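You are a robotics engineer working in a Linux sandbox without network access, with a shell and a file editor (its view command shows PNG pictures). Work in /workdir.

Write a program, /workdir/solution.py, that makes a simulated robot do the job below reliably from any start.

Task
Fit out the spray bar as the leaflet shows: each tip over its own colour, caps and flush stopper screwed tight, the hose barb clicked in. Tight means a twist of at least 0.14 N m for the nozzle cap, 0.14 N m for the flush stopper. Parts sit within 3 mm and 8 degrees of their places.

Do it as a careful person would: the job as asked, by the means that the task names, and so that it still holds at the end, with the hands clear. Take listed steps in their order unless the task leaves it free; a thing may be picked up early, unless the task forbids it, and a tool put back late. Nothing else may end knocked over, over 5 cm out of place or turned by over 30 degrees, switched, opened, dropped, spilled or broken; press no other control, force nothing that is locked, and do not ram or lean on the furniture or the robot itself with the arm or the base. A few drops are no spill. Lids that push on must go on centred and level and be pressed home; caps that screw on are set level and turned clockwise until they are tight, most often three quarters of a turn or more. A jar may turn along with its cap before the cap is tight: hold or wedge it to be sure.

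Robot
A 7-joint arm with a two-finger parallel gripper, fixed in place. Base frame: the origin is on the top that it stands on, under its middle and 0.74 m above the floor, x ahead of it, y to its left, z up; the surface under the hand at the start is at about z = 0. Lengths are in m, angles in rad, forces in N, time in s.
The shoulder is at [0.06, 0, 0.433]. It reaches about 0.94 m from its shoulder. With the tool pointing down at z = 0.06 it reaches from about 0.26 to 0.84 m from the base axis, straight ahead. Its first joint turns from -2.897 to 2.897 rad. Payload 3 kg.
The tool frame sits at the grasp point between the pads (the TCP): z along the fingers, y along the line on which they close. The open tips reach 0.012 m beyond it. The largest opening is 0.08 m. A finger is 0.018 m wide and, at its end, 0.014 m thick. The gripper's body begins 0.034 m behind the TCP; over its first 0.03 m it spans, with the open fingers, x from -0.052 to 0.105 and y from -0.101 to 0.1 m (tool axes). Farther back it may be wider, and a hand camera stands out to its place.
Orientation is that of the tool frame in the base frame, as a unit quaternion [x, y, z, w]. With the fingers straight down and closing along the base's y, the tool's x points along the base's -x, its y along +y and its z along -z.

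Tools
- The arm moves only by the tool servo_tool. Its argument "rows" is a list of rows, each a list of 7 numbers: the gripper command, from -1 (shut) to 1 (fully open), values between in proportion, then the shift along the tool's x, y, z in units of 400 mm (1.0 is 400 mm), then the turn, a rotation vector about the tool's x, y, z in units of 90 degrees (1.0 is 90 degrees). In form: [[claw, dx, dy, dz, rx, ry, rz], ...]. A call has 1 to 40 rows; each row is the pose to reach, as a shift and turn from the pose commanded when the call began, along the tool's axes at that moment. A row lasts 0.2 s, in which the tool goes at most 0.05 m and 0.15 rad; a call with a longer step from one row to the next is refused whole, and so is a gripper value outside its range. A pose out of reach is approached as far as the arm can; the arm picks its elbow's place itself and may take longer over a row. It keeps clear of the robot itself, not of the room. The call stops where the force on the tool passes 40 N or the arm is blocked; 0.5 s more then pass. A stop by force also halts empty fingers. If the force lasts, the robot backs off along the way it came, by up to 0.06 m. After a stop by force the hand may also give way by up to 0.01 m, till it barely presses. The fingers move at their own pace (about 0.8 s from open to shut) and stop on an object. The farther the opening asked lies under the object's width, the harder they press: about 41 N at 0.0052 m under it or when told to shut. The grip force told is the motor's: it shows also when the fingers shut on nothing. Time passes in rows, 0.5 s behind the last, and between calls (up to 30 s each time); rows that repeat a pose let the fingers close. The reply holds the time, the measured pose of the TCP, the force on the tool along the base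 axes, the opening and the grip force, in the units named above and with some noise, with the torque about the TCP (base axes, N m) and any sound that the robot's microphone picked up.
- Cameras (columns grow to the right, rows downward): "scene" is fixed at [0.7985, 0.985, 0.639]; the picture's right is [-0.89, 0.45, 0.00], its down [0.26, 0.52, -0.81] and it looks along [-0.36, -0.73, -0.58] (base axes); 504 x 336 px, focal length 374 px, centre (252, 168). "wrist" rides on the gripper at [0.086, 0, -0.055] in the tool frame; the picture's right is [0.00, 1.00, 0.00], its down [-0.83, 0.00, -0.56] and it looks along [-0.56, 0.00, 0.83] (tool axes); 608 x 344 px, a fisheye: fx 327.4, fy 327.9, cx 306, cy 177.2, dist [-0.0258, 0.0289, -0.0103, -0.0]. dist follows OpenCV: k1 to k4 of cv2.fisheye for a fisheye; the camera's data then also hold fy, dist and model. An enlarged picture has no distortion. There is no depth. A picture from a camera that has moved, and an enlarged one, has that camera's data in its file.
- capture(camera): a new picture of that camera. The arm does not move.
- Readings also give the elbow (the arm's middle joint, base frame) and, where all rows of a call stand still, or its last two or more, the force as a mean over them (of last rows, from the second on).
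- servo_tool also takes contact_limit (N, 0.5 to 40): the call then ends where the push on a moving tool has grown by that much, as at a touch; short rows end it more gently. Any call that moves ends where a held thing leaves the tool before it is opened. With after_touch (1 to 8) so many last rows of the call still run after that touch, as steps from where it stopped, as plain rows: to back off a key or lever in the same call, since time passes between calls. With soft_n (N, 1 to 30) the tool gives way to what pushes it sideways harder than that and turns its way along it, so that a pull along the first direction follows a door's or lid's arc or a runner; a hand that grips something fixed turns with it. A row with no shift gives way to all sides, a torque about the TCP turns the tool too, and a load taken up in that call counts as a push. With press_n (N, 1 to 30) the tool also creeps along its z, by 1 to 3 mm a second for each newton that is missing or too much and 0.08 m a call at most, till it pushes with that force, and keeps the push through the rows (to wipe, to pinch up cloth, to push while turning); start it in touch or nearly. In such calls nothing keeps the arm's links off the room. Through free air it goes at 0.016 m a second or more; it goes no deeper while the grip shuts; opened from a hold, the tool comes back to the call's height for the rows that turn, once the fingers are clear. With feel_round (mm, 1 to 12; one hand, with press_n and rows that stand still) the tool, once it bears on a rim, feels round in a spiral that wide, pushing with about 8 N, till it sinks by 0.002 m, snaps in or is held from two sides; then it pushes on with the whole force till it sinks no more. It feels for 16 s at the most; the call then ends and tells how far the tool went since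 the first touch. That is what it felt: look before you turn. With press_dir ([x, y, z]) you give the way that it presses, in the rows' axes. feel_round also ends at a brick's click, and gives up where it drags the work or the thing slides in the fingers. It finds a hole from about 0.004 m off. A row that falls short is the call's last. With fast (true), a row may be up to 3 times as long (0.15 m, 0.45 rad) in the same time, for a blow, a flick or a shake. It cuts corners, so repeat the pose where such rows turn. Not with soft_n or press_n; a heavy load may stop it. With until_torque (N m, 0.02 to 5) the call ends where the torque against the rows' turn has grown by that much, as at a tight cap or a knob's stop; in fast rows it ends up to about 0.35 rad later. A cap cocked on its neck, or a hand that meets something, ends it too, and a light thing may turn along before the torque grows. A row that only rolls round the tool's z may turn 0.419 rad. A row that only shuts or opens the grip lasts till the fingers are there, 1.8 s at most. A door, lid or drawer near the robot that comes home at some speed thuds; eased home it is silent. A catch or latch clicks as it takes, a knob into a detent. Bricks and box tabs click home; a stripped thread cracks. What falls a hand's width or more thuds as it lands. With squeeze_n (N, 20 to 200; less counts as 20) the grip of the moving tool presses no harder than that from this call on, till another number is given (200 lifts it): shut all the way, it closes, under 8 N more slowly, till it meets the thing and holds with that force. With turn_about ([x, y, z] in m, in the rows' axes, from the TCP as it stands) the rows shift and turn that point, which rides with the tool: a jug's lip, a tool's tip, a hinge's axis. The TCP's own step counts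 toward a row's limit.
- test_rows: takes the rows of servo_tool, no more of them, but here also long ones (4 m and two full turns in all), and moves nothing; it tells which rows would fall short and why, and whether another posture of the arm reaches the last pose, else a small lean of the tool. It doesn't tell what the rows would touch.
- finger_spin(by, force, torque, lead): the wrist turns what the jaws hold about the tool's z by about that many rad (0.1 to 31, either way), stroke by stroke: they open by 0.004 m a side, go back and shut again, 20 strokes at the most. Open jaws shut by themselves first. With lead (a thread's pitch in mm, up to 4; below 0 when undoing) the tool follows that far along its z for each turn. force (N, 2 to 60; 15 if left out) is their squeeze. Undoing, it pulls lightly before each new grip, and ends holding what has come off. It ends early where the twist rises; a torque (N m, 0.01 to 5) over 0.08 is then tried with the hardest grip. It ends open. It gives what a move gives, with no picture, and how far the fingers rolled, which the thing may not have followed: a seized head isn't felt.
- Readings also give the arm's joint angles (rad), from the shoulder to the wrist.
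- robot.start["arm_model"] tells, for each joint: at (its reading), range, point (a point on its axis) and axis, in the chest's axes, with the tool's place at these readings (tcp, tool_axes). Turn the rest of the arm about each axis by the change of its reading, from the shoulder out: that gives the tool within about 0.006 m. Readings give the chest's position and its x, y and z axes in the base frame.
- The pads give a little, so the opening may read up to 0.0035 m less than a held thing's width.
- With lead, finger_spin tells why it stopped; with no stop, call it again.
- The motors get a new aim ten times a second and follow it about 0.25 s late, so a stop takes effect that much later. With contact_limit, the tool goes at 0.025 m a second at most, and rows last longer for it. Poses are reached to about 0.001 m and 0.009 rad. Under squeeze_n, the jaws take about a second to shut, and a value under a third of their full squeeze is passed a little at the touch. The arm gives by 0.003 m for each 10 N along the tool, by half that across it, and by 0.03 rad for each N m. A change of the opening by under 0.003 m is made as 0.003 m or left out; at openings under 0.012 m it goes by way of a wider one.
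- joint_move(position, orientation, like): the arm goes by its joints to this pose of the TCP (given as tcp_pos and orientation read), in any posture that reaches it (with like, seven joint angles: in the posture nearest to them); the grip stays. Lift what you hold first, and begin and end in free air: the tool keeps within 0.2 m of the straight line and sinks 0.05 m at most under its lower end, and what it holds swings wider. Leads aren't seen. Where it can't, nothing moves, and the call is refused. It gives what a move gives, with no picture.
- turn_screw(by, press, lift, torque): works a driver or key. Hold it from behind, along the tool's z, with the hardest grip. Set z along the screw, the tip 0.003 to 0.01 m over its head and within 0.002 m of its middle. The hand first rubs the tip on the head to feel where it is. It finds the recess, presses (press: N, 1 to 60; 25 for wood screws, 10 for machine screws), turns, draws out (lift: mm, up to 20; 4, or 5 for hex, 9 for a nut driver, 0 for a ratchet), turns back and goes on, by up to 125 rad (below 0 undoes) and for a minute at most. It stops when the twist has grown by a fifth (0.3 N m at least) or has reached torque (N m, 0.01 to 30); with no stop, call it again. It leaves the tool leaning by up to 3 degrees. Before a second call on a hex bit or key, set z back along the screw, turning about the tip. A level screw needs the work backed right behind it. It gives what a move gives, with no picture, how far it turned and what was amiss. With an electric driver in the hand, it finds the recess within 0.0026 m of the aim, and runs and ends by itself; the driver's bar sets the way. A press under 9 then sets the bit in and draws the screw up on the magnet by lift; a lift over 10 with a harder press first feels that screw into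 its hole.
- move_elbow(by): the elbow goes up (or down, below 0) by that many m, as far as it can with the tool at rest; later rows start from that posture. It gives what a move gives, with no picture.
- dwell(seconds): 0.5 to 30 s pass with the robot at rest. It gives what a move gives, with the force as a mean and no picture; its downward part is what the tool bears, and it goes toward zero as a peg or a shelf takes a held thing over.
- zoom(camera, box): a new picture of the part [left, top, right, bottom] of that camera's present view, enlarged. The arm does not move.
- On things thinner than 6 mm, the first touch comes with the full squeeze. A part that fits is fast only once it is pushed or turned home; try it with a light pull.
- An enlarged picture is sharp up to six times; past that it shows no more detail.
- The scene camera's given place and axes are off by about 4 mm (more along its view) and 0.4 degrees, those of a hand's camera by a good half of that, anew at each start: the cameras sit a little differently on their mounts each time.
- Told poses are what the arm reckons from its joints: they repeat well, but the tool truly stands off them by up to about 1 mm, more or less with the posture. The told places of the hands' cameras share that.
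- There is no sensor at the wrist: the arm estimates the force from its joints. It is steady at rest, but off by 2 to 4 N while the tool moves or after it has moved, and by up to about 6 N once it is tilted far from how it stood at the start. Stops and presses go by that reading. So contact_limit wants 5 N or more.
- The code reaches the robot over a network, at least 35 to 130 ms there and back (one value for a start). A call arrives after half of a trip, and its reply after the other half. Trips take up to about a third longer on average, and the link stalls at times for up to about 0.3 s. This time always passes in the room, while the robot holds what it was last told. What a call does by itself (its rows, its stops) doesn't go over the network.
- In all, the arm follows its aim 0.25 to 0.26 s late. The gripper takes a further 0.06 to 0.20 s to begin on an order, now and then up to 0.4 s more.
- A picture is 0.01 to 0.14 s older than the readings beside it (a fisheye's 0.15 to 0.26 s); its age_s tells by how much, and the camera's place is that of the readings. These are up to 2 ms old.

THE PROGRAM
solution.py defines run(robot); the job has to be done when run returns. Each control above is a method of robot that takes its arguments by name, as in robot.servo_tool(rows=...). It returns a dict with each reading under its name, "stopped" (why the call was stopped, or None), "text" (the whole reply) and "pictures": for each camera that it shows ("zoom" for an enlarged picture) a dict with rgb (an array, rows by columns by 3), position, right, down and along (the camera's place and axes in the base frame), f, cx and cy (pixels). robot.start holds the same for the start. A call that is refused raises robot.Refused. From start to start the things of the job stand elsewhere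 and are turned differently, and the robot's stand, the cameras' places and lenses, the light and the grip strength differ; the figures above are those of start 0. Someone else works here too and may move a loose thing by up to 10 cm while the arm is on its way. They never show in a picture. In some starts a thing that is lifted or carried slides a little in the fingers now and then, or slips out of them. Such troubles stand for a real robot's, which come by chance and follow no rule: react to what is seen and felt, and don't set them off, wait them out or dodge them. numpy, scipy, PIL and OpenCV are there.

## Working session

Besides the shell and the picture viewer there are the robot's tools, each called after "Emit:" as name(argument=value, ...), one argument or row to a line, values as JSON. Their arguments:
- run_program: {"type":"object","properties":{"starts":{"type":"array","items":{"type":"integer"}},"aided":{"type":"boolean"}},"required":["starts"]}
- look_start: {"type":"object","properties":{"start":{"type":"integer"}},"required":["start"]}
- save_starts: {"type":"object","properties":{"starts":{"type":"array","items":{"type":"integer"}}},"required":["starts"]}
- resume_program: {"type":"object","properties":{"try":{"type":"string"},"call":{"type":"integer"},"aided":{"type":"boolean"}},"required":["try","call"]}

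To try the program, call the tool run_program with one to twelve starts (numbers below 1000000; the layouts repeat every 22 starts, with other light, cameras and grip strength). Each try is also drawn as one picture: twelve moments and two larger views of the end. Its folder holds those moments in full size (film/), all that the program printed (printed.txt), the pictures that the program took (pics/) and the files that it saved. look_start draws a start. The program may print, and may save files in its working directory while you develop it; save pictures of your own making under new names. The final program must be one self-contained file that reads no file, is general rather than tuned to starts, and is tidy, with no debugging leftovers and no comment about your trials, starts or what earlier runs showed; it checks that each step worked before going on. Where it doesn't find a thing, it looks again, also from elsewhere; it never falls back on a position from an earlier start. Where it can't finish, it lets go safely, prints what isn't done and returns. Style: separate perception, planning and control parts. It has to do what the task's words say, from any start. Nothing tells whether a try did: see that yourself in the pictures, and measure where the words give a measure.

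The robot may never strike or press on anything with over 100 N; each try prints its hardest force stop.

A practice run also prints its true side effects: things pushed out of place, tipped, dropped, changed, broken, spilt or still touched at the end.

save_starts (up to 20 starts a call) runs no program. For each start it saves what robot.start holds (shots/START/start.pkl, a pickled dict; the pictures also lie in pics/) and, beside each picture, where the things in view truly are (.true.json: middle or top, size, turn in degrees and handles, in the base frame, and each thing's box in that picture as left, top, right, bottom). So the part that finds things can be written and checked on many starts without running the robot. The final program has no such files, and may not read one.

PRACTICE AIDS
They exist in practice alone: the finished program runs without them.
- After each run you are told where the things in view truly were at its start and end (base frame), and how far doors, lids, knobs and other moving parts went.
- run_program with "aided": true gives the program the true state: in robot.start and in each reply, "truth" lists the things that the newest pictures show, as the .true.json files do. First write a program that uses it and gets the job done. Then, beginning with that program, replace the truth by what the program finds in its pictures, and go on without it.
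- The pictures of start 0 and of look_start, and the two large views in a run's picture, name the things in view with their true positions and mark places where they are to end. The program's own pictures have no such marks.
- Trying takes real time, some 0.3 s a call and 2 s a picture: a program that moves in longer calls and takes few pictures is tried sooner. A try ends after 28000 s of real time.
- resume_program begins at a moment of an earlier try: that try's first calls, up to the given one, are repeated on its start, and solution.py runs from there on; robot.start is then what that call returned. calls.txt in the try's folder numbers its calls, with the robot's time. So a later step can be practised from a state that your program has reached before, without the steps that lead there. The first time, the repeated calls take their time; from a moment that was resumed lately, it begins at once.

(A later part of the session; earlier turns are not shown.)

Emit:
run_program(
  starts=[44,45,46,47,48,49,50,51,52,53,54],
  aided=true,
)

```text
start 44: the program ran to its end; ended at 49 s after 39 calls; force stops 0; side effects: none; picture: runs/013_start44/film.png
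truly, at the start (base frame, m): nozzle strainer middle [0.694, 0.371, 0.017], turned -89.0 degrees; rubber seal middle [0.682, 0.548, 0.017], turned -135.0 degrees; green nozzle tip middle [0.196, -0.02, 0.013], turned 160.0 degrees; nozzle strainer middle [0.632, 0.335, 0.017], turned 43.0 degrees; rubber seal middle [0.647, 0.513, 0.017], turned -135.0 degrees; purple nozzle tip middle [0.368, 0.1, 0.008], turned -150.0 degrees; nozzle strainer middle [0.48, 0.233, 0.017], turned 107.0 degrees; rubber seal middle [0.612, 0.477, 0.017], turned -135.0 degrees; nozzle cap middle [0.253, -0.091, 0.01], turned 83.0 degrees; nozzle cap middle [0.246, 0.192, 0.01], turned -120.0 degrees; nozzle cap middle [0.427, 0.087, 0.01], turned 28.0 degrees; hose barb middle [0.38, 0.376, 0.009], turned -170.0 degrees; flush stopper middle [0.473, 0.451, 0.008], turned 131.0 degrees
truly, at the end (base frame, m): nozzle strainer middle [0.694, 0.371, 0.017], turned -89.0 degrees; rubber seal middle [0.682, 0.548, 0.017], turned -135.0 degrees; green nozzle tip middle [0.196, -0.02, 0.013], turned 160.0 degrees; nozzle strainer middle [0.632, 0.335, 0.017], turned 43.0 degrees; rubber seal middle [0.647, 0.513, 0.017], turned -135.0 degrees; purple nozzle tip middle [0.368, 0.1, 0.008], turned -150.0 degrees; nozzle strainer middle [0.48, 0.233, 0.017], turned 107.0 degrees; rubber seal middle [0.612, 0.477, 0.017], turned -135.0 degrees; yellow nozzle tip middle [0.41, 0.168, 0.008], turned 42.0 degrees; nozzle cap middle [0.253, -0.091, 0.01], turned 83.0 degrees; nozzle cap middle [0.246, 0.192, 0.01], turned -120.0 degrees; nozzle cap middle [0.427, 0.087, 0.01], turned 28.0 degrees; hose barb middle [0.38, 0.376, 0.009], turned -170.0 degrees; flush stopper middle [0.473, 0.451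, 0.008], turned 131.0 degrees; orange nozzle tip middle [0.249, 0.016, 0.019], turned -135.0 degrees; leaflet middle [0.682, 0.124, 0.133], turned -138.0 degrees

start 45: the program ran to its end; ended at 50 s after 37 calls; force stops 0; side effects: none; picture: runs/013_start45/film.png
truly, at the start (base frame, m): nozzle strainer middle [0.575, 0.583, 0.017], turned -137.0 degrees; green nozzle tip middle [0.406, 0.008, 0.008], turned 60.0 degrees; nozzle strainer middle [0.571, 0.378, 0.017], turned -78.0 degrees; nozzle strainer middle [0.684, 0.267, 0.017], turned -87.0 degrees; yellow nozzle tip middle [0.225, -0.231, 0.008], turned -157.0 degrees; nozzle cap middle [0.362, -0.132, 0.01], turned 114.0 degrees; nozzle cap middle [0.4, -0.077, 0.01], turned -38.0 degrees; nozzle cap middle [0.46, 0.032, 0.01], turned -172.0 degrees; hose barb middle [0.465, -0.052, 0.009], turned -97.0 degrees; flush stopper middle [0.297, 0.219, 0.008], turned 14.0 degrees
truly, at the end (base frame, m): nozzle strainer middle [0.575, 0.583, 0.017], turned -137.0 degrees; green nozzle tip middle [0.406, 0.008, 0.008], turned 60.0 degrees; nozzle strainer middle [0.571, 0.378, 0.017], turned -78.0 degrees; purple nozzle tip middle [0.325, 0.006, 0.008], turned 106.0 degrees; nozzle strainer middle [0.684, 0.267, 0.017], turned -87.0 degrees; yellow nozzle tip middle [0.225, -0.231, 0.008], turned -157.0 degrees; nozzle cap middle [0.362, -0.132, 0.01], turned 114.0 degrees; nozzle cap middle [0.4, -0.077, 0.01], turned -38.0 degrees; nozzle cap middle [0.46, 0.032, 0.01], turned -172.0 degrees; hose barb middle [0.465, -0.052, 0.009], turned -97.0 degrees; flush stopper middle [0.297, 0.219, 0.008], turned 14.0 degrees; orange nozzle tip middle [0.284, -0.091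, 0.019], turned -135.0 degrees; leaflet middle [0.661, -0.097, 0.133], turned -131.0 degrees

start 46: the program ran to its end; ended at 46 s after 39 calls; force stops 0; side effects: none; picture: runs/013_start46/film.png
truly, at the start (base frame, m): nozzle strainer middle [0.605, -0.113, 0.017], turned -115.0 degrees; green nozzle tip middle [0.196, -0.117, 0.008], turned -52.0 degrees; nozzle strainer middle [0.545, -0.055, 0.017], turned -101.0 degrees; purple nozzle tip middle [0.3, -0.281, 0.008], turned -54.0 degrees; nozzle strainer middle [0.359, -0.267, 0.017], turned -36.0 degrees; yellow nozzle tip middle [0.233, -0.307, 0.008], turned -39.0 degrees; nozzle cap middle [0.31, -0.375, 0.01], turned 87.0 degrees; nozzle cap middle [0.441, -0.054, 0.01], turned 125.0 degrees; nozzle cap middle [0.211, -0.399, 0.01], turned 109.0 degrees; hose barb middle [0.662, -0.3, 0.009], turned 93.0 degrees; flush stopper middle [0.458, -0.136, 0.008], turned -81.0 degrees; leaflet middle [0.513, -0.557, 0.133], turned -170.0 degrees; orange nozzle tip middle [0.137, -0.265, 0.019], turned 180.0 degrees
truly, at the end (base frame, m): nozzle strainer middle [0.605, -0.113, 0.017], turned -115.0 degrees; green nozzle tip middle [0.196, -0.117, 0.008], turned -52.0 degrees; nozzle strainer middle [0.545, -0.055, 0.017], turned -101.0 degrees; purple nozzle tip middle [0.3, -0.281, 0.008], turned -54.0 degrees; nozzle strainer middle [0.359, -0.267, 0.017], turned -36.0 degrees; yellow nozzle tip middle [0.233, -0.307, 0.008], turned -39.0 degrees; nozzle cap middle [0.31, -0.375, 0.01], turned 87.0 degrees; nozzle cap middle [0.441, -0.054, 0.01], turned 125.0 degrees; nozzle cap middle [0.211, -0.399, 0.01], turned 109.0 degrees; hose barb middle [0.662,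 -0.3, 0.009], turned 93.0 degrees; flush stopper middle [0.458, -0.136, 0.008], turned -81.0 degrees; orange nozzle tip middle [0.137, -0.265, 0.019], turned 180.0 degrees; leaflet middle [0.513, -0.557, 0.133], turned -170.0 degrees

start 47: the program ran to its end; ended at 49 s after 39 calls; force stops 0; side effects: none; picture: runs/013_start47/film.png
truly, at the start (base frame, m): nozzle strainer middle [0.578, 0.519, 0.017], turned 98.0 degrees; rubber seal middle [0.753, 0.477, 0.017], turned -135.0 degrees; green nozzle tip middle [0.482, 0.04, 0.008], turned -177.0 degrees; nozzle strainer middle [0.525, 0.326, 0.017], turned 85.0 degrees; rubber seal middle [0.718, 0.442, 0.017], turned -135.0 degrees; purple nozzle tip middle [0.256, -0.178, 0.008], turned 99.0 degrees; nozzle strainer middle [0.494, 0.285, 0.017], turned -125.0 degrees; rubber seal middle [0.682, 0.406, 0.017], turned -135.0 degrees; yellow nozzle tip middle [0.49, 0.104, 0.008], turned -173.0 degrees; nozzle cap middle [0.372, 0.254, 0.01], turned 111.0 degrees; nozzle cap middle [0.311, 0.089, 0.01], turned -127.0 degrees; nozzle cap middle [0.388, -0.137, 0.01], turned -83.0 degrees; hose barb middle [0.444, 0.331, 0.009], turned 56.0 degrees; flush stopper middle [0.426, -0.048, 0.008], turned -171.0 degrees; leaflet middle [0.663, -0.083, 0.133], turned -138.0 degrees; orange nozzle tip middle [0.32, -0.055, 0.019], turned -135.0 degrees
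truly, at the end (base frame, m): nozzle strainer middle [0.578, 0.519, 0.017], turned 98.0 degrees; rubber seal middle [0.753, 0.477, 0.017], turned -135.0 degrees; green nozzle tip middle [0.482, 0.04, 0.008], turned -177.0 degrees; nozzle strainer middle [0.525, 0.326, 0.017], turned 85.0 degrees; rubber seal middle [0.718, 0.442, 0.017], turned -135.0 degrees; purple nozzle tip middle [0.256, -0.178, 0.008], turned 99.0 degrees; nozzle strainer middle [0.494, 0.285, 0.017], turned -125.0 degrees; rubber seal middle [0.682, 0.406, 0.017], turned -135.0 degrees; yellow nozzle tip middle [0.49, 0.104, 0.008], turned -173.0 degrees; nozzle cap middle [0.372, 0.254, 0.01], turned 111.0 degrees; nozzle cap middle [0.311, 0.089, 0.01], turned -127.0 degrees; nozzle cap middle [0.388, -0.137, 0.01], turned -83.0 degrees; hose barb middle [0.444, 0.331, 0.009], turned 56.0 degrees; flush stopper middle [0.426, -0.048, 0.008], turned -171.0 degrees; orange nozzle tip middle [0.32, -0.055, 0.019], turned -135.0 degrees; leaflet middle [0.663, -0.083, 0.133], turned -138.0 degrees

start 48: the program ran to its end; ended at 47 s after 36 calls; force stops 0; side effects: none; picture: runs/013_start48/film.png
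truly, at the start (base frame, m): nozzle strainer middle [0.636, 0.569, 0.017], turned -58.0 degrees; rubber seal middle [0.718, 0.442, 0.017], turned -135.0 degrees; green nozzle tip middle [0.4, -0.096, 0.008], turned -54.0 degrees; nozzle strainer middle [0.513, 0.326, 0.017], turned 29.0 degrees; rubber seal middle [0.682, 0.407, 0.017], turned -135.0 degrees; purple nozzle tip middle [0.211, -0.199, 0.008], turned -100.0 degrees; nozzle strainer middle [0.432, 0.264, 0.017], turned 174.0 degrees; rubber seal middle [0.647, 0.371, 0.017], turned -135.0 degrees; yellow nozzle tip middle [0.526, -0.024, 0.008], turned -100.0 degrees; nozzle cap middle [0.261, 0.204, 0.01], turned 90.0 degrees; nozzle cap middle [0.38, 0.025, 0.01], turned 38.0 degrees; nozzle cap middle [0.448, -0.013, 0.01], turned 48.0 degrees; hose barb middle [0.86, 0.233, 0.009], turned 116.0 degrees; flush stopper middle [0.614, 0.153, 0.008], turned -70.0 degrees; leaflet middle [0.733, -0.062, 0.133], turned -136.0 degrees
truly, at the end (base frame, m): nozzle strainer middle [0.636, 0.569, 0.017], turned -58.0 degrees; rubber seal middle [0.718, 0.442, 0.017], turned -135.0 degrees; green nozzle tip middle [0.4, -0.096, 0.008], turned -54.0 degrees; nozzle strainer middle [0.513, 0.326, 0.017], turned 29.0 degrees; rubber seal middle [0.682, 0.407, 0.017], turned -135.0 degrees; purple nozzle tip middle [0.211, -0.199, 0.008], turned -100.0 degrees; nozzle strainer middle [0.432, 0.264, 0.017], turned 174.0 degrees; rubber seal middle [0.647, 0.371, 0.017], turned -135.0 degrees; yellow nozzle tip middle [0.526, -0.024, 0.008], turned -100.0 degrees; nozzle cap middle [0.261, 0.204, 0.01], turned 90.0 degrees; nozzle cap middle [0.38, 0.025, 0.01], turned 38.0 degrees; nozzle cap middle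 [0.448, -0.013, 0.01], turned 48.0 degrees; hose barb middle [0.86, 0.233, 0.009], turned 116.0 degrees; flush stopper middle [0.614, 0.153, 0.008], turned -70.0 degrees; orange nozzle tip middle [0.284, -0.091, 0.019], turned -135.0 degrees; leaflet middle [0.733, -0.062, 0.133], turned -136.0 degrees

start 49: the program ran to its end; ended at 50 s after 39 calls; force stops 0; side effects: none; picture: runs/013_start49/film.png
truly, at the start (base frame, m): nozzle strainer middle [0.416, 0.452, 0.017], turned -64.0 degrees; rubber seal middle [0.682, 0.548, 0.017], turned -135.0 degrees; green nozzle tip middle [0.287, 0.277, 0.008], turned -111.0 degrees; nozzle strainer middle [0.523, 0.61, 0.017], turned -57.0 degrees; rubber seal middle [0.647, 0.513, 0.017], turned -135.0 degrees; purple nozzle tip middle [0.365, 0.062, 0.008], turned -9.0 degrees; nozzle strainer middle [0.687, 0.259, 0.017], turned -59.0 degrees; rubber seal middle [0.612, 0.477, 0.017], turned -135.0 degrees; yellow nozzle tip middle [0.35, 0.31, 0.008], turned -21.0 degrees; nozzle cap middle [0.468, 0.103, 0.01], turned -123.0 degrees; nozzle cap middle [0.334, -0.021, 0.01], turned 146.0 degrees; nozzle cap middle [0.26, 0.125, 0.01], turned -126.0 degrees; hose barb middle [0.699, 0.424, 0.009], turned -54.0 degrees; flush stopper middle [0.447, 0.402, 0.008], turned -57.0 degrees; leaflet middle [0.666, 0.029, 0.133], turned -137.0 degrees; orange nozzle tip middle [0.249, 0.016, 0.019], turned -135.0 degrees
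truly, at the end (base frame, m): nozzle strainer middle [0.416, 0.452, 0.017], turned -64.0 degrees; green nozzle tip middle [0.287, 0.277, 0.008], turned -111.0 degrees; nozzle strainer middle [0.523, 0.61, 0.017], turned -57.0 degrees; purple nozzle tip middle [0.365, 0.062, 0.008], turned -9.0 degrees; nozzle strainer middle [0.687, 0.259, 0.017], turned -59.0 degrees; yellow nozzle tip middle [0.35, 0.31, 0.008], turned -21.0 degrees; nozzle cap middle [0.468, 0.103, 0.01], turned -123.0 degrees; nozzle cap middle [0.334, -0.021, 0.01], turned 146.0 degrees; nozzle cap middle [0.26, 0.125, 0.01], turned -126.0 degrees; hose barb middle [0.699, 0.424, 0.009], turned -54.0 degrees; flush stopper middle [0.447, 0.402, 0.008], turned -57.0 degrees; orange nozzle tip middle [0.249, 0.016, 0.019], turned -135.0 degrees; leaflet middle [0.666, 0.029, 0.133], turned -137.0 degrees

start 50: the program ran to its end; ended at 50 s after 39 calls; force stops 0; side effects: none; picture: runs/013_start50/film.png
truly, at the start (base frame, m): nozzle strainer middle [0.623, 0.217, 0.017], turned 140.0 degrees; rubber seal middle [0.682, 0.548, 0.017], turned -135.0 degrees; green nozzle tip middle [0.458, 0.153, 0.008], turned 0.0 degrees; nozzle strainer middle [0.624, 0.291, 0.017], turned -82.0 degrees; rubber seal middle [0.647, 0.513, 0.017], turned -135.0 degrees; purple nozzle tip middle [0.299, 0.042, 0.013], turned -54.0 degrees; nozzle strainer middle [0.576, 0.636, 0.017], turned -62.0 degrees; rubber seal middle [0.612, 0.477, 0.017], turned -135.0 degrees; yellow nozzle tip middle [0.373, 0.044, 0.008], turned 90.0 degrees; nozzle cap middle [0.411, -0.005, 0.01], turned -138.0 degrees; nozzle cap middle [0.301, 0.249, 0.01], turned 173.0 degrees; nozzle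 cap middle [0.178, 0.047, 0.01], turned -23.0 degrees; hose barb middle [0.345, -0.032, 0.009], turned 110.0 degrees; flush stopper middle [0.522, 0.308, 0.008], turned 164.0 degrees
truly, at the end (base frame, m): nozzle strainer middle [0.623, 0.217, 0.017], turned 140.0 degrees; rubber seal middle [0.682, 0.548, 0.017], turned -135.0 degrees; green nozzle tip middle [0.458, 0.153, 0.008], turned 0.0 degrees; nozzle strainer middle [0.624, 0.291, 0.017], turned -82.0 degrees; purple nozzle tip middle [0.299, 0.042, 0.013], turned -54.0 degrees; nozzle strainer middle [0.576, 0.636, 0.017], turned -62.0 degrees; yellow nozzle tip middle [0.373, 0.044, 0.008], turned 90.0 degrees; nozzle cap middle [0.411, -0.005, 0.01], turned -138.0 degrees; nozzle cap middle [0.301, 0.249, 0.01], turned 173.0 degrees; nozzle cap middle [0.178, 0.047, 0.01], turned -23.0 degrees; hose barb middle [0.345, -0.032, 0.009], turned 110.0 degrees; flush stopper middle [0.522, 0.308, 0.008], turned 164.0 degrees; orange nozzle tip middle [0.249, 0.016, 0.019], turned -135.0 degrees; leaflet middle [0.754, 0.13, 0.133], turned -144.0 degrees

start 51: the program ran to its end; ended at 45 s after 38 calls; force stops 0; side effects: none; picture: runs/013_start51/film.png
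truly, at the start (base frame, m): nozzle strainer middle [0.605, -0.292, 0.017], turned -98.0 degrees; rubber seal middle [0.77, -0.145, 0.017], turned -180.0 degrees; green nozzle tip middle [0.333, -0.234, 0.008], turned 4.0 degrees; nozzle strainer middle [0.592, -0.22, 0.017], turned -3.0 degrees; rubber seal middle [0.72, -0.145, 0.017], turned -180.0 degrees; purple nozzle tip middle [-0.036, -0.248, 0.008], turned -84.0 degrees; nozzle strainer middle [0.315, -0.082, 0.017], turned 53.0 degrees; rubber seal middle [0.67, -0.145, 0.017], turned -180.0 degrees; yellow nozzle tip middle [0.427, -0.194, 0.008], turned 167.0 degrees; nozzle cap middle [0.458, -0.114, 0.01], turned 57.0 degrees; nozzle cap middle [0.268, -0.222, 0.01], turned 51.0 degrees; nozzle cap middle [0.199, -0.318, 0.01], turned 171.0 degrees; hose barb middle [0.539, -0.217, 0.009], turned 66.0 degrees; flush stopper middle [0.404, -0.025, 0.008], turned 142.0 degrees; leaflet middle [0.443, -0.501, 0.133], turned 167.0 degrees
truly, at the end (base frame, m): nozzle strainer middle [0.605, -0.292, 0.017], turned -98.0 degrees; rubber seal middle [0.77, -0.145, 0.017], turned -180.0 degrees; green nozzle tip middle [0.333, -0.234, 0.008], turned 4.0 degrees; nozzle strainer middle [0.592, -0.22, 0.017], turned -3.0 degrees; rubber seal middle [0.72, -0.145, 0.017], turned -180.0 degrees; purple nozzle tip middle [-0.036, -0.248, 0.008], turned -84.0 degrees; nozzle strainer middle [0.315, -0.082, 0.017], turned 53.0 degrees; rubber seal middle [0.67, -0.145, 0.017], turned -180.0 degrees; yellow nozzle tip middle [0.427, -0.194, 0.008], turned 167.0 degrees; nozzle cap middle [0.458, -0.114, 0.01], turned 57.0 degrees; nozzle cap middle [0.268, -0.222, 0.01], turned 51.0 degrees; hose barb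 middle [0.539, -0.217, 0.009], turned 66.0 degrees; flush stopper middle [0.404, -0.025, 0.008], turned 142.0 degrees; leaflet middle [0.443, -0.501, 0.133], turned 167.0 degrees
refused it found no way there; nothing moved

start 52: the program ran to its end; ended at 47 s after 39 calls; force stops 0; side effects: none; picture: runs/013_start52/film.png
truly, at the start (base frame, m): nozzle strainer middle [0.657, 0.498, 0.017], turned 26.0 degrees; rubber seal middle [0.753, 0.477, 0.017], turned -135.0 degrees; green nozzle tip middle [0.39, -0.063, 0.008], turned 14.0 degrees; nozzle strainer middle [0.796, 0.282, 0.017], turned 107.0 degrees; rubber seal middle [0.718, 0.442, 0.017], turned -135.0 degrees; purple nozzle tip middle [0.258, -0.185, 0.008], turned -7.0 degrees; nozzle strainer middle [0.744, 0.228, 0.017], turned 93.0 degrees; rubber seal middle [0.682, 0.407, 0.017], turned -135.0 degrees; yellow nozzle tip middle [0.404, 0.238, 0.008], turned -66.0 degrees; nozzle cap middle [0.587, 0.193, 0.01], turned 88.0 degrees; nozzle cap middle [0.421, -0.179, 0.01], turned -4.0 degrees; nozzle cap middle [0.315, 0.217, 0.01], turned 105.0 degrees; hose barb middle [0.499, 0.253, 0.009], turned -81.0 degrees; flush stopper middle [0.449, 0.033, 0.008], turned 35.0 degrees; leaflet middle [0.703, -0.05, 0.133], turned -127.0 degrees; orange nozzle tip middle [0.32, -0.055, 0.019], turned -135.0 degrees
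truly, at the end (base frame, m): nozzle strainer middle [0.657, 0.498, 0.017], turned 26.0 degrees; rubber seal middle [0.753, 0.477, 0.017], turned -135.0 degrees; green nozzle tip middle [0.39, -0.063, 0.008], turned 14.0 degrees; nozzle strainer middle [0.796, 0.282, 0.017], turned 107.0 degrees; rubber seal middle [0.718, 0.442, 0.017], turned -135.0 degrees; purple nozzle tip middle [0.258, -0.185, 0.008], turned -7.0 degrees; nozzle strainer middle [0.744, 0.228, 0.017], turned 93.0 degrees; rubber seal middle [0.682, 0.407, 0.017], turned -135.0 degrees; yellow nozzle tip middle [0.404, 0.238, 0.008], turned -66.0 degrees; nozzle cap middle [0.587, 0.193, 0.01], turned 88.0 degrees; nozzle cap middle [0.421, -0.179, 0.01], turned -4.0 degrees; nozzle cap middle [0.315, 0.217, 0.01], turned 105.0 degrees; hose barb middle [0.499, 0.253, 0.009], turned -81.0 degrees; flush stopper middle [0.449, 0.033, 0.008], turned 35.0 degrees; orange nozzle tip middle [0.32, -0.055, 0.019], turned -135.0 degrees; leaflet middle [0.703, -0.05, 0.133], turned -127.0 degrees

start 53: the program ran to its end; ended at 50 s after 39 calls; force stops 0; side effects: none; picture: runs/013_start53/film.png
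truly, at the start (base frame, m): nozzle strainer middle [0.752, -0.244, 0.007], turned -25.0 degrees; rubber seal middle [0.82, -0.145, 0.017], turned -180.0 degrees; green nozzle tip middle [0.365, -0.072, 0.008], turned -98.0 degrees; nozzle strainer middle [0.897, -0.091, 0.017], turned -68.0 degrees; rubber seal middle [0.77, -0.145, 0.017], turned -180.0 degrees; purple nozzle tip middle [0.318, -0.293, 0.008], turned -78.0 degrees; nozzle strainer middle [0.595, -0.242, 0.017], turned 53.0 degrees; rubber seal middle [0.72, -0.145, 0.017], turned -180.0 degrees; yellow nozzle tip middle [0.282, -0.224, 0.008], turned 68.0 degrees; nozzle cap middle [0.439, -0.003, 0.01], turned 95.0 degrees; nozzle cap middle [0.259, -0.021, 0.01], turned 112.0 degrees; nozzle cap middle [0.255, -0.284, 0.01], turned 142.0 degrees; hose barb middle [0.513, -0.033, 0.009], turned -50.0 degrees; flush stopper middle [0.061, -0.259, 0.008], turned -162.0 degrees
truly, at the end (base frame, m): nozzle strainer middle [0.752, -0.244, 0.007], turned -25.0 degrees; rubber seal middle [0.82, -0.145, 0.017], turned -180.0 degrees; green nozzle tip middle [0.365, -0.072, 0.008], turned -98.0 degrees; nozzle strainer middle [0.897, -0.091, 0.017], turned -68.0 degrees; rubber seal middle [0.77, -0.145, 0.017], turned -180.0 degrees; purple nozzle tip middle [0.318, -0.293, 0.008], turned -78.0 degrees; nozzle strainer middle [0.595, -0.242, 0.017], turned 53.0 degrees; yellow nozzle tip middle [0.282, -0.224, 0.008], turned 68.0 degrees; nozzle cap middle [0.439, -0.003, 0.01], turned 95.0 degrees; nozzle cap middle [0.259, -0.021, 0.01], turned 112.0 degrees; nozzle cap middle [0.255, -0.284, 0.01], turned 142.0 degrees; hose barb middle [0.513, -0.033, 0.009], turned -50.0 degrees; flush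 stopper middle [0.061, -0.259, 0.008], turned -162.0 degrees; orange nozzle tip middle [0.137, -0.215, 0.019], turned 180.0 degrees; leaflet middle [0.472, -0.492, 0.133], turned -173.0 degrees

start 54: the program ran to its end; ended at 52 s after 38 calls; force stops 0; side effects: none; picture: runs/013_start54/film.png
truly, at the start (base frame, m): nozzle strainer middle [0.626, 0.456, 0.017], turned 16.0 degrees; rubber seal middle [0.753, 0.477, 0.017], turned -135.0 degrees; green nozzle tip middle [0.327, -0.108, 0.008], turned 179.0 degrees; nozzle strainer middle [0.475, 0.312, 0.017], turned 150.0 degrees; rubber seal middle [0.718, 0.442, 0.017], turned -135.0 degrees; purple nozzle tip middle [0.342, 0.085, 0.008], turned -108.0 degrees; nozzle strainer middle [0.672, 0.229, 0.017], turned -95.0 degrees; rubber seal middle [0.682, 0.406, 0.017], turned -135.0 degrees; yellow nozzle tip middle [0.498, 0.018, 0.008], turned -60.0 degrees; nozzle cap middle [0.451, 0.047, 0.01], turned 92.0 degrees; nozzle cap middle [0.281, -0.191, 0.01], turned 50.0 degrees; nozzle cap middle [0.581, -0.107, 0.01], turned 14.0 degrees; hose barb middle [0.595, 0.157, 0.014], turned -160.0 degrees; flush stopper middle [0.51, 0.294, 0.008], turned -115.0 degrees; orange nozzle tip middle [0.32, -0.055, 0.019], turned -135.0 degrees
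truly, at the end (base frame, m): nozzle strainer middle [0.626, 0.456, 0.017], turned 16.0 degrees; rubber seal middle [0.753, 0.477, 0.017], turned -135.0 degrees; green nozzle tip middle [0.327, -0.108, 0.008], turned 179.0 degrees; nozzle strainer middle [0.475, 0.312, 0.017], turned 150.0 degrees; rubber seal middle [0.718, 0.442, 0.017], turned -135.0 degrees; purple nozzle tip middle [0.342, 0.085, 0.008], turned -108.0 degrees; nozzle strainer middle [0.672, 0.229, 0.017], turned -95.0 degrees; rubber seal middle [0.682, 0.406, 0.017], turned -135.0 degrees; yellow nozzle tip middle [0.498, 0.018, 0.008], turned -60.0 degrees; nozzle cap middle [0.451, 0.047, 0.01], turned 92.0 degrees; nozzle cap middle [0.281, -0.191, 0.01], turned 50.0 degrees; nozzle cap middle [0.581, -0.107, 0.01], turned 14.0 degrees; hose barb middle [0.595, 0.157, 0.014], turned -160.0 degrees; flush stopper middle [0.51, 0.294, 0.008], turned -115.0 degrees; orange nozzle tip middle [0.32, -0.055, 0.019], turned -135.0 degrees; leaflet middle [0.779, 0.07, 0.133], turned -125.0 degrees
```

Emit:
run_program(
  starts=[55,56,57,58,59,60,61,62,63,64,65],
  aided=true,
)

```text
start 55: the program ran to its end; ended at 48 s after 38 calls; force stops 0; side effects: none; picture: runs/014_start55/film.png
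truly, at the start (base frame, m): nozzle strainer middle [0.758, -0.177, 0.017], turned 71.0 degrees; rubber seal middle [0.82, -0.045, 0.017], turned -180.0 degrees; green nozzle tip middle [0.278, -0.1, 0.008], turned 146.0 degrees; nozzle strainer middle [0.755, 0.019, 0.017], turned 35.0 degrees; rubber seal middle [0.77, -0.045, 0.017], turned -180.0 degrees; purple nozzle tip middle [0.22, -0.161, 0.008], turned -95.0 degrees; nozzle strainer middle [0.609, -0.001, 0.017], turned 90.0 degrees; rubber seal middle [0.72, -0.045, 0.017], turned -180.0 degrees; nozzle cap middle [0.317, 0.057, 0.01], turned -175.0 degrees; nozzle cap middle [0.277, -0.219, 0.01], turned 4.0 degrees; nozzle cap middle [0.21, -0.256, 0.01], turned 27.0 degrees; hose barb middle [0.333, -0.168, 0.009], turned -27.0 degrees; flush stopper middle [0.447, 0.068, 0.008], turned -117.0 degrees
truly, at the end (base frame, m): nozzle strainer middle [0.758, -0.177, 0.017], turned 71.0 degrees; rubber seal middle [0.82, -0.045, 0.017], turned -180.0 degrees; nozzle strainer middle [0.755, 0.019, 0.017], turned 35.0 degrees; rubber seal middle [0.77, -0.045, 0.017], turned -180.0 degrees; nozzle strainer middle [0.609, -0.001, 0.017], turned 90.0 degrees; rubber seal middle [0.72, -0.045, 0.017], turned -180.0 degrees; nozzle cap middle [0.317, 0.057, 0.01], turned -175.0 degrees; hose barb middle [0.333, -0.168, 0.009], turned -27.0 degrees; flush stopper middle [0.447, 0.068, 0.008], turned -117.0 degrees; leaflet middle [0.443, -0.41, 0.133], turned 179.0 degrees
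refused it found no way there; nothing moved

start 56: the program ran to its end; ended at 50 s after 39 calls; force stops 0; side effects: none; picture: runs/014_start56/film.png
truly, at the start (base frame, m): green nozzle tip middle [0.088, -0.23, 0.008], turned 28.0 degrees; nozzle strainer middle [0.303, -0.576, 0.017], turned -64.0 degrees; purple nozzle tip middle [-0.122, -0.252, 0.008], turned 100.0 degrees; nozzle strainer middle [0.546, -0.46, 0.017], turned -143.0 degrees; yellow nozzle tip middle [0.098, -0.277, 0.008], turned 47.0 degrees; nozzle cap middle [0.251, -0.224, 0.01], turned 170.0 degrees; nozzle cap middle [0.142, -0.39, 0.01], turned -38.0 degrees; nozzle cap middle [-0.009, -0.332, 0.01], turned 118.0 degrees; hose barb middle [0.256, -0.468, 0.009], turned -79.0 degrees; flush stopper middle [0.259, -0.384, 0.008], turned 53.0 degrees; orange nozzle tip middle [0.016, -0.249, 0.019], turned 135.0 degrees
truly, at the end (base frame, m): green nozzle tip middle [0.088, -0.23, 0.008], turned 28.0 degrees; nozzle strainer middle [0.303, -0.576, 0.017], turned -64.0 degrees; purple nozzle tip middle [-0.122, -0.252, 0.008], turned 100.0 degrees; yellow nozzle tip middle [0.098, -0.277, 0.008], turned 47.0 degrees; nozzle cap middle [0.251, -0.224, 0.01], turned 170.0 degrees; nozzle cap middle [0.142, -0.39, 0.01], turned -38.0 degrees; nozzle cap middle [-0.009, -0.332, 0.01], turned 118.0 degrees; hose barb middle [0.256, -0.468, 0.009], turned -79.0 degrees; flush stopper middle [0.259, -0.384, 0.008], turned 53.0 degrees; orange nozzle tip middle [0.016, -0.249, 0.019], turned 135.0 degrees; leaflet middle [0.149, -0.748, 0.133], turned 133.0 degrees

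start 57: the program ran to its end; ended at 49 s after 39 calls; force stops 0; side effects: none; picture: runs/014_start57/film.png
truly, at the start (base frame, m): nozzle strainer middle [0.862, -0.213, 0.017], turned 60.0 degrees; rubber seal middle [0.77, -0.195, 0.017], turned -180.0 degrees; green nozzle tip middle [0.216, -0.178, 0.008], turned 91.0 degrees; nozzle strainer middle [0.489, -0.153, 0.017], turned -69.0 degrees; rubber seal middle [0.72, -0.195, 0.017], turned -180.0 degrees; purple nozzle tip middle [0.298, -0.134, 0.008], turned -54.0 degrees; nozzle strainer middle [0.442, -0.337, 0.022], turned -104.0 degrees; rubber seal middle [0.67, -0.195, 0.017], turned -180.0 degrees; yellow nozzle tip middle [0.336, -0.251, 0.008], turned 176.0 degrees; nozzle cap middle [0.208, -0.296, 0.01], turned -61.0 degrees; nozzle cap middle [0.29, -0.353, 0.01], turned -42.0 degrees; nozzle cap middle [0.16, -0.39, 0.01], turned -60.0 degrees; hose barb middle [0.289, -0.264, 0.009], turned -91.0 degrees; flush stopper middle [0.425, -0.176, 0.008], turned -107.0 degrees
truly, at the end (base frame, m): nozzle strainer middle [0.862, -0.213, 0.017], turned 60.0 degrees; rubber seal middle [0.77, -0.195, 0.017], turned -180.0 degrees; green nozzle tip middle [0.216, -0.178, 0.008], turned 91.0 degrees; nozzle strainer middle [0.489, -0.153, 0.017], turned -69.0 degrees; purple nozzle tip middle [0.298, -0.134, 0.008], turned -54.0 degrees; nozzle strainer middle [0.442, -0.337, 0.022], turned -104.0 degrees; rubber seal middle [0.67, -0.195, 0.017], turned -180.0 degrees; yellow nozzle tip middle [0.336, -0.251, 0.008], turned 176.0 degrees; nozzle cap middle [0.208, -0.296, 0.01], turned -61.0 degrees; nozzle cap middle [0.29, -0.353, 0.01], turned -42.0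 degrees; nozzle cap middle [0.16, -0.39, 0.01], turned -60.0 degrees; hose barb middle [0.289, -0.264, 0.009], turned -91.0 degrees; flush stopper middle [0.425, -0.176, 0.008], turned -107.0 degrees; orange nozzle tip middle [0.087, -0.265, 0.019], turned 180.0 degrees; leaflet middle [0.5, -0.546, 0.133], turned -179.0 degrees

start 58: the program ran to its end; ended at 52 s after 38 calls; force stops 0; side effects: none; picture: runs/014_start58/film.png
truly, at the start (base frame, m): nozzle strainer middle [0.75, 0.306, 0.017], turned -142.0 degrees; rubber seal middle [0.647, 0.583, 0.017], turned -135.0 degrees; green nozzle tip middle [0.445, 0.175, 0.008], turned 7.0 degrees; nozzle strainer middle [0.677, 0.364, 0.017], turned 133.0 degrees; rubber seal middle [0.612, 0.548, 0.017], turned -135.0 degrees; purple nozzle tip middle [0.189, -0.074, 0.008], turned 89.0 degrees; nozzle strainer middle [0.594, 0.265, 0.017], turned 134.0 degrees; rubber seal middle [0.576, 0.513, 0.017], turned -135.0 degrees; yellow nozzle tip middle [0.392, 0.044, 0.008], turned 37.0 degrees; nozzle cap middle [0.216, 0.288, 0.01], turned 131.0 degrees; nozzle cap middle [0.306, 0.019, 0.01], turned 112.0 degrees; nozzle cap middle [0.234, 0.209, 0.01], turned 30.0 degrees; hose barb middle [0.291, 0.314, 0.009], turned 85.0 degrees; flush stopper middle [0.386, 0.478, 0.008], turned -127.0 degrees; orange nozzle tip middle [0.214, 0.051, 0.019], turned -135.0 degrees
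truly, at the end (base frame, m): nozzle strainer middle [0.75, 0.306, 0.017], turned -142.0 degrees; rubber seal middle [0.647, 0.583, 0.017], turned -135.0 degrees; green nozzle tip middle [0.445, 0.175, 0.008], turned 7.0 degrees; nozzle strainer middle [0.677, 0.364, 0.017], turned 133.0 degrees; rubber seal middle [0.612, 0.548, 0.017], turned -135.0 degrees; purple nozzle tip middle [0.189, -0.074, 0.008], turned 89.0 degrees; nozzle strainer middle [0.594, 0.265, 0.017], turned 134.0 degrees; rubber seal middle [0.576, 0.513, 0.017], turned -135.0 degrees; yellow nozzle tip middle [0.392, 0.044, 0.008], turned 37.0 degrees; nozzle cap middle [0.216, 0.288, 0.01], turned 131.0 degrees; nozzle cap middle [0.306, 0.019, 0.01], turned 112.0 degrees; nozzle cap middle [0.234, 0.209, 0.01], turned 30.0 degrees; hose barb middle [0.291, 0.314, 0.009], turned 85.0 degrees; flush stopper middle [0.386, 0.478, 0.008], turned -127.0 degrees; orange nozzle tip middle [0.214, 0.051, 0.019], turned -135.0 degrees; leaflet middle [0.588, 0.057, 0.133], turned -133.0 degrees

start 59: the program ran to its end; ended at 46 s after 38 calls; force stops 0; side effects: none; picture: runs/014_start59/film.png
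truly, at the start (base frame, m): nozzle strainer middle [0.644, 0.207, 0.017], turned 57.0 degrees; rubber seal middle [0.647, 0.371, 0.017], turned -135.0 degrees; green nozzle tip middle [0.373, -0.083, 0.008], turned -111.0 degrees; nozzle strainer middle [0.573, 0.219, 0.017], turned -59.0 degrees; rubber seal middle [0.612, 0.336, 0.017], turned -135.0 degrees; purple nozzle tip middle [0.294, -0.247, 0.008], turned 134.0 degrees; nozzle strainer middle [0.746, 0.407, 0.017], turned 5.0 degrees; rubber seal middle [0.576, 0.301, 0.017], turned -135.0 degrees; yellow nozzle tip middle [0.42, 0.055, 0.008], turned -92.0 degrees; nozzle cap middle [0.24, 0.157, 0.01], turned -11.0 degrees; nozzle cap middle [0.173, -0.277, 0.01], turned -80.0 degrees; nozzle cap middle [0.316, -0.105, 0.01], turned 104.0 degrees; hose barb middle [0.427, 0.373, 0.009], turned -82.0 degrees; flush stopper middle [0.363, 0.169, 0.008], turned 168.0 degrees; leaflet middle [0.576, -0.083, 0.133], turned -136.0 degrees
truly, at the end (base frame, m): nozzle strainer middle [0.644, 0.207, 0.017], turned 57.0 degrees; rubber seal middle [0.647, 0.371, 0.017], turned -135.0 degrees; nozzle strainer middle [0.573, 0.219, 0.017], turned -59.0 degrees; rubber seal middle [0.612, 0.336, 0.017], turned -135.0 degrees; nozzle strainer middle [0.746, 0.407, 0.017], turned 5.0 degrees; rubber seal middle [0.576, 0.301, 0.017], turned -135.0 degrees; yellow nozzle tip middle [0.42, 0.055, 0.008], turned -92.0 degrees; nozzle cap middle [0.24, 0.157, 0.01], turned -11.0 degrees; nozzle cap middle [0.173, -0.277, 0.01], turned -80.0 degrees; nozzle cap middle [0.316, -0.105, 0.01], turned 104.0 degrees; hose barb middle [0.427, 0.373, 0.009], turned -82.0 degrees; flush stopper middle [0.363, 0.169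, 0.008], turned 168.0 degrees; leaflet middle [0.576, -0.083, 0.133], turned -136.0 degrees
refused it found no way there; nothing moved

start 60: the program ran to its end; ended at 52 s after 39 calls; force stops 0; side effects: none; picture: runs/014_start60/film.png
truly, at the start (base frame, m): nozzle strainer middle [0.647, 0.539, 0.017], turned -5.0 degrees; rubber seal middle [0.718, 0.442, 0.017], turned -135.0 degrees; green nozzle tip middle [0.277, 0.038, 0.008], turned -162.0 degrees; nozzle strainer middle [0.741, 0.352, 0.022], turned -117.0 degrees; rubber seal middle [0.682, 0.406, 0.017], turned -135.0 degrees; purple nozzle tip middle [0.39, -0.156, 0.008], turned 100.0 degrees; nozzle strainer middle [0.614, 0.329, 0.017], turned -154.0 degrees; rubber seal middle [0.647, 0.371, 0.017], turned -135.0 degrees; yellow nozzle tip middle [0.433, 0.056, 0.008], turned -7.0 degrees; nozzle cap middle [0.464, -0.059, 0.01], turned -88.0 degrees; nozzle cap middle [0.303, 0.2, 0.01], turned -59.0 degrees; nozzle cap middle [0.311, -0.163, 0.01], turned 141.0 degrees; hose barb middle [0.244, 0.082, 0.009], turned -62.0 degrees; flush stopper middle [0.353, -0.005, 0.008], turned -13.0 degrees; leaflet middle [0.611, -0.153, 0.133], turned -144.0 degrees
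truly, at the end (base frame, m): nozzle strainer middle [0.647, 0.539, 0.017], turned -5.0 degrees; rubber seal middle [0.718, 0.442, 0.017], turned -135.0 degrees; green nozzle tip middle [0.277, 0.038, 0.008], turned -162.0 degrees; nozzle strainer middle [0.741, 0.352, 0.022], turned -117.0 degrees; rubber seal middle [0.682, 0.406, 0.017], turned -135.0 degrees; purple nozzle tip middle [0.39, -0.156, 0.008], turned 100.0 degrees; nozzle strainer middle [0.614, 0.329, 0.017], turned -154.0 degrees; rubber seal middle [0.647, 0.371, 0.017], turned -135.0 degrees; yellow nozzle tip middle [0.433, 0.056, 0.008], turned -7.0 degrees; nozzle cap middle [0.464, -0.059, 0.01], turned -88.0 degrees; nozzle cap middle [0.303, 0.2, 0.01], turned -59.0 degrees; nozzle cap middle [0.311, -0.163, 0.01], turned 141.0 degrees; hose barb middle [0.244, 0.082, 0.009], turned -62.0 degrees; flush stopper middle [0.353, -0.005, 0.008], turned -13.0 degrees; orange nozzle tip middle [0.284, -0.091, 0.019], turned -135.0 degrees; leaflet middle [0.611, -0.153, 0.133], turned -144.0 degrees

start 61: the program ran to its end; ended at 49 s after 37 calls; force stops 0; side effects: none; picture: runs/014_start61/film.png
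truly, at the start (base frame, m): nozzle strainer middle [0.855, 0.194, 0.017], turned 138.0 degrees; rubber seal middle [0.718, 0.442, 0.017], turned -135.0 degrees; green nozzle tip middle [0.456, 0.054, 0.008], turned 150.0 degrees; nozzle strainer middle [0.646, 0.229, 0.017], turned -58.0 degrees; rubber seal middle [0.682, 0.406, 0.017], turned -135.0 degrees; purple nozzle tip middle [0.247, -0.178, 0.008], turned -139.0 degrees; nozzle strainer middle [0.529, 0.491, 0.017], turned 117.0 degrees; rubber seal middle [0.647, 0.371, 0.017], turned -135.0 degrees; yellow nozzle tip middle [0.291, 0.09, 0.008], turned 166.0 degrees; nozzle cap middle [0.413, 0.149, 0.01], turned 44.0 degrees; nozzle cap middle [0.394, 0.019, 0.01], turned -45.0 degrees; nozzle cap middle [0.323, 0.138, 0.01], turned 84.0 degrees; hose barb middle [0.477, 0.412, 0.009], turned -73.0 degrees; flush stopper middle [0.391, -0.088, 0.008], turned 21.0 degrees; leaflet middle [0.72, -0.067, 0.133], turned -133.0 degrees
truly, at the end (base frame, m): nozzle strainer middle [0.855, 0.194, 0.017], turned 138.0 degrees; rubber seal middle [0.718, 0.442, 0.017], turned -135.0 degrees; green nozzle tip middle [0.456, 0.054, 0.008], turned 150.0 degrees; nozzle strainer middle [0.646, 0.229, 0.017], turned -58.0 degrees; rubber seal middle [0.682, 0.406, 0.017], turned -135.0 degrees; purple nozzle tip middle [0.247, -0.178, 0.008], turned -139.0 degrees; nozzle strainer middle [0.529, 0.491, 0.017], turned 117.0 degrees; rubber seal middle [0.647, 0.371, 0.017], turned -135.0 degrees; yellow nozzle tip middle [0.291, 0.09, 0.008], turned 166.0 degrees; nozzle cap middle [0.413, 0.149, 0.01], turned 44.0 degrees; nozzle cap middle [0.394, 0.019, 0.01], turned -45.0 degrees; nozzle cap middle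 [0.323, 0.138, 0.01], turned 84.0 degrees; hose barb middle [0.477, 0.412, 0.009], turned -73.0 degrees; flush stopper middle [0.391, -0.088, 0.008], turned 21.0 degrees; orange nozzle tip middle [0.284, -0.091, 0.019], turned -135.0 degrees; leaflet middle [0.72, -0.067, 0.133], turned -133.0 degrees

start 62: the program ran to its end; ended at 46 s after 38 calls; force stops 0; side effects: none; picture: runs/014_start62/film.png
truly, at the start (base frame, m): nozzle strainer middle [0.622, -0.103, 0.017], turned -124.0 degrees; rubber seal middle [0.87, -0.195, 0.017], turned -180.0 degrees; green nozzle tip middle [0.286, -0.093, 0.008], turned 74.0 degrees; nozzle strainer middle [0.627, -0.02, 0.017], turned -58.0 degrees; rubber seal middle [0.82, -0.195, 0.017], turned -180.0 degrees; purple nozzle tip middle [0.284, -0.215, 0.008], turned 20.0 degrees; nozzle strainer middle [0.815, -0.047, 0.017], turned -159.0 degrees; rubber seal middle [0.77, -0.195, 0.017], turned -180.0 degrees; nozzle cap middle [0.3, -0.384, 0.01], turned 5.0 degrees; nozzle cap middle [0.231, -0.404, 0.01], turned 77.0 degrees; nozzle cap middle [0.398, -0.379, 0.01], turned 67.0 degrees; hose barb middle [0.273, -0.163, 0.009], turned 39.0 degrees; flush stopper middle [0.431, -0.262, 0.008], turned -81.0 degrees; orange nozzle tip middle [0.187, -0.265, 0.019], turned 180.0 degrees; leaflet middle [0.495, -0.548, 0.133], turned 174.0 degrees
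truly, at the end (base frame, m): nozzle strainer middle [0.622, -0.103, 0.017], turned -124.0 degrees; rubber seal middle [0.87, -0.195, 0.017], turned -180.0 degrees; green nozzle tip middle [0.286, -0.093, 0.008], turned 74.0 degrees; nozzle strainer middle [0.627, -0.02, 0.017], turned -58.0 degrees; rubber seal middle [0.82, -0.195, 0.017], turned -180.0 degrees; purple nozzle tip middle [0.284, -0.215, 0.008], turned 20.0 degrees; nozzle strainer middle [0.815, -0.047, 0.017], turned -159.0 degrees; rubber seal middle [0.77, -0.195, 0.017], turned -180.0 degrees; yellow nozzle tip middle [0.121, -0.275, 0.013], turned -125.0 degrees; nozzle cap middle [0.3, -0.384, 0.01], turned 5.0 degrees; nozzle cap middle [0.231, -0.404, 0.01], turned 77.0 degrees; nozzle cap middle [0.398, -0.379, 0.01], turned 67.0 degrees; hose barb middle [0.273, -0.163, 0.009], turned 39.0 degrees; flush stopper middle [0.431, -0.262, 0.008], turned -81.0 degrees; orange nozzle tip middle [0.187, -0.265, 0.019], turned 180.0 degrees; leaflet middle [0.495, -0.548, 0.133], turned 174.0 degrees

start 63: the program ran to its end; ended at 46 s after 37 calls; force stops 0; side effects: none; picture: runs/014_start63/film.png
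truly, at the start (base frame, m): nozzle strainer middle [0.718, 0.271, 0.017], turned -101.0 degrees; rubber seal middle [0.647, 0.442, 0.017], turned -135.0 degrees; green nozzle tip middle [0.217, -0.166, 0.008], turned 75.0 degrees; nozzle strainer middle [0.409, 0.217, 0.017], turned -16.0 degrees; rubber seal middle [0.612, 0.406, 0.017], turned -135.0 degrees; nozzle strainer middle [0.748, 0.479, 0.017], turned -137.0 degrees; rubber seal middle [0.576, 0.371, 0.017], turned -135.0 degrees; yellow nozzle tip middle [0.402, -0.015, 0.008], turned 127.0 degrees; nozzle cap middle [0.253, 0.147, 0.01], turned 106.0 degrees; nozzle cap middle [0.299, 0.194, 0.01], turned -145.0 degrees; nozzle cap middle [0.361, 0.062, 0.01], turned -70.0 degrees; hose barb middle [0.339, -0.062, 0.009], turned -82.0 degrees; flush stopper middle [0.425, 0.125, 0.008], turned -97.0 degrees; leaflet middle [0.675, -0.035, 0.133], turned -129.0 degrees; orange nozzle tip middle [0.214, -0.091, 0.019], turned -135.0 degrees
truly, at the end (base frame, m): nozzle strainer middle [0.718, 0.271, 0.017], turned -101.0 degrees; rubber seal middle [0.647, 0.442, 0.017], turned -135.0 degrees; nozzle strainer middle [0.409, 0.217, 0.017], turned -16.0 degrees; rubber seal middle [0.612, 0.406, 0.017], turned -135.0 degrees; nozzle strainer middle [0.748, 0.479, 0.017], turned -137.0 degrees; rubber seal middle [0.576, 0.371, 0.017], turned -135.0 degrees; yellow nozzle tip middle [0.402, -0.015, 0.008], turned 127.0 degrees; nozzle cap middle [0.253, 0.147, 0.01], turned 106.0 degrees; nozzle cap middle [0.299, 0.194, 0.01], turned -145.0 degrees; nozzle cap middle [0.361, 0.062, 0.01], turned -70.0 degrees; flush stopper middle [0.425, 0.125, 0.008], turned -97.0 degrees; leaflet middle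 [0.675, -0.035, 0.133], turned -129.0 degrees
refused it found no way there; nothing moved

start 64: the program ran to its end; ended at 50 s after 39 calls; force stops 0; side effects: none; picture: runs/014_start64/film.png
truly, at the start (base frame, m): nozzle strainer middle [0.731, 0.272, 0.017], turned 162.0 degrees; rubber seal middle [0.753, 0.477, 0.017], turned -135.0 degrees; green nozzle tip middle [0.551, 0.018, 0.008], turned -169.0 degrees; nozzle strainer middle [0.538, 0.435, 0.017], turned 92.0 degrees; rubber seal middle [0.718, 0.442, 0.017], turned -135.0 degrees; purple nozzle tip middle [0.358, -0.168, 0.008], turned -153.0 degrees; nozzle strainer middle [0.683, 0.223, 0.017], turned 169.0 degrees; rubber seal middle [0.682, 0.406, 0.017], turned -135.0 degrees; yellow nozzle tip middle [0.304, 0.055, 0.008], turned -78.0 degrees; nozzle cap middle [0.475, 0.111, 0.01], turned 11.0 degrees; nozzle cap middle [0.363, 0.227, 0.01], turned -114.0 degrees; nozzle cap middle [0.195, -0.029, 0.01], turned -13.0 degrees; hose barb middle [0.42, -0.065, 0.009], turned 142.0 degrees; flush stopper middle [0.536, 0.362, 0.008], turned 16.0 degrees; orange nozzle tip middle [0.32, -0.055, 0.019], turned -135.0 degrees; leaflet middle [0.721, 0.002, 0.133], turned -135.0 degrees
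truly, at the end (base frame, m): nozzle strainer middle [0.731, 0.272, 0.017], turned 162.0 degrees; green nozzle tip middle [0.551, 0.018, 0.008], turned -169.0 degrees; nozzle strainer middle [0.538, 0.435, 0.017], turned 92.0 degrees; purple nozzle tip middle [0.358, -0.168, 0.008], turned -153.0 degrees; nozzle strainer middle [0.683, 0.223, 0.017], turned 169.0 degrees; yellow nozzle tip middle [0.304, 0.055, 0.008], turned -78.0 degrees; nozzle cap middle [0.475, 0.111, 0.01], turned 11.0 degrees; nozzle cap middle [0.363, 0.227, 0.01], turned -114.0 degrees; nozzle cap middle [0.195, -0.029, 0.01], turned -13.0 degrees; hose barb middle [0.42, -0.065, 0.009], turned 142.0 degrees; flush stopper middle [0.536, 0.362, 0.008], turned 16.0 degrees; orange nozzle tip middle [0.32, -0.055, 0.019], turned -135.0 degrees; leaflet middle [0.721, 0.002, 0.133], turned -135.0 degrees

start 65: the program ran to its end; ended at 51 s after 39 calls; force stops 0; side effects: none; picture: runs/014_start65/film.png
truly, at the start (base frame, m): nozzle strainer middle [0.849, 0.238, 0.017], turned -27.0 degrees; green nozzle tip middle [0.291, 0.151, 0.008], turned 87.0 degrees; nozzle strainer middle [0.489, 0.303, 0.017], turned -19.0 degrees; rubber seal middle [0.718, 0.442, 0.017], turned -135.0 degrees; purple nozzle tip middle [0.318, 0.054, 0.008], turned -22.0 degrees; nozzle strainer middle [0.698, 0.218, 0.017], turned -88.0 degrees; rubber seal middle [0.682, 0.406, 0.017], turned -135.0 degrees; yellow nozzle tip middle [0.397, 0.023, 0.008], turned 125.0 degrees; nozzle cap middle [0.509, 0.047, 0.01], turned 101.0 degrees; nozzle cap middle [0.46, 0.213, 0.01], turned 124.0 degrees; nozzle cap middle [0.367, 0.269, 0.01], turned 61.0 degrees; hose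 barb middle [0.515, 0.34, 0.009], turned 115.0 degrees; flush stopper middle [0.659, 0.13, 0.008], turned 83.0 degrees; orange nozzle tip middle [0.32, -0.055, 0.019], turned -135.0 degrees; leaflet middle [0.745, -0.015, 0.133], turned -139.0 degrees
truly, at the end (base frame, m): nozzle strainer middle [0.849, 0.238, 0.017], turned -27.0 degrees; green nozzle tip middle [0.291, 0.151, 0.008], turned 87.0 degrees; nozzle strainer middle [0.489, 0.303, 0.017], turned -19.0 degrees; purple nozzle tip middle [0.318, 0.054, 0.008], turned -22.0 degrees; nozzle strainer middle [0.698, 0.218, 0.017], turned -88.0 degrees; yellow nozzle tip middle [0.397, 0.023, 0.008], turned 125.0 degrees; nozzle cap middle [0.509, 0.047, 0.01], turned 101.0 degrees; nozzle cap middle [0.46, 0.213, 0.01], turned 124.0 degrees; nozzle cap middle [0.367, 0.269, 0.01], turned 61.0 degrees; hose barb middle [0.515, 0.34, 0.009], turned 115.0 degrees; flush stopper middle [0.659, 0.13, 0.008], turned 83.0 degrees; orange nozzle tip middle [0.32, -0.055, 0.019], turned -135.0 degrees; leaflet middle [0.745, -0.015, 0.133], turned -139.0 degrees
```

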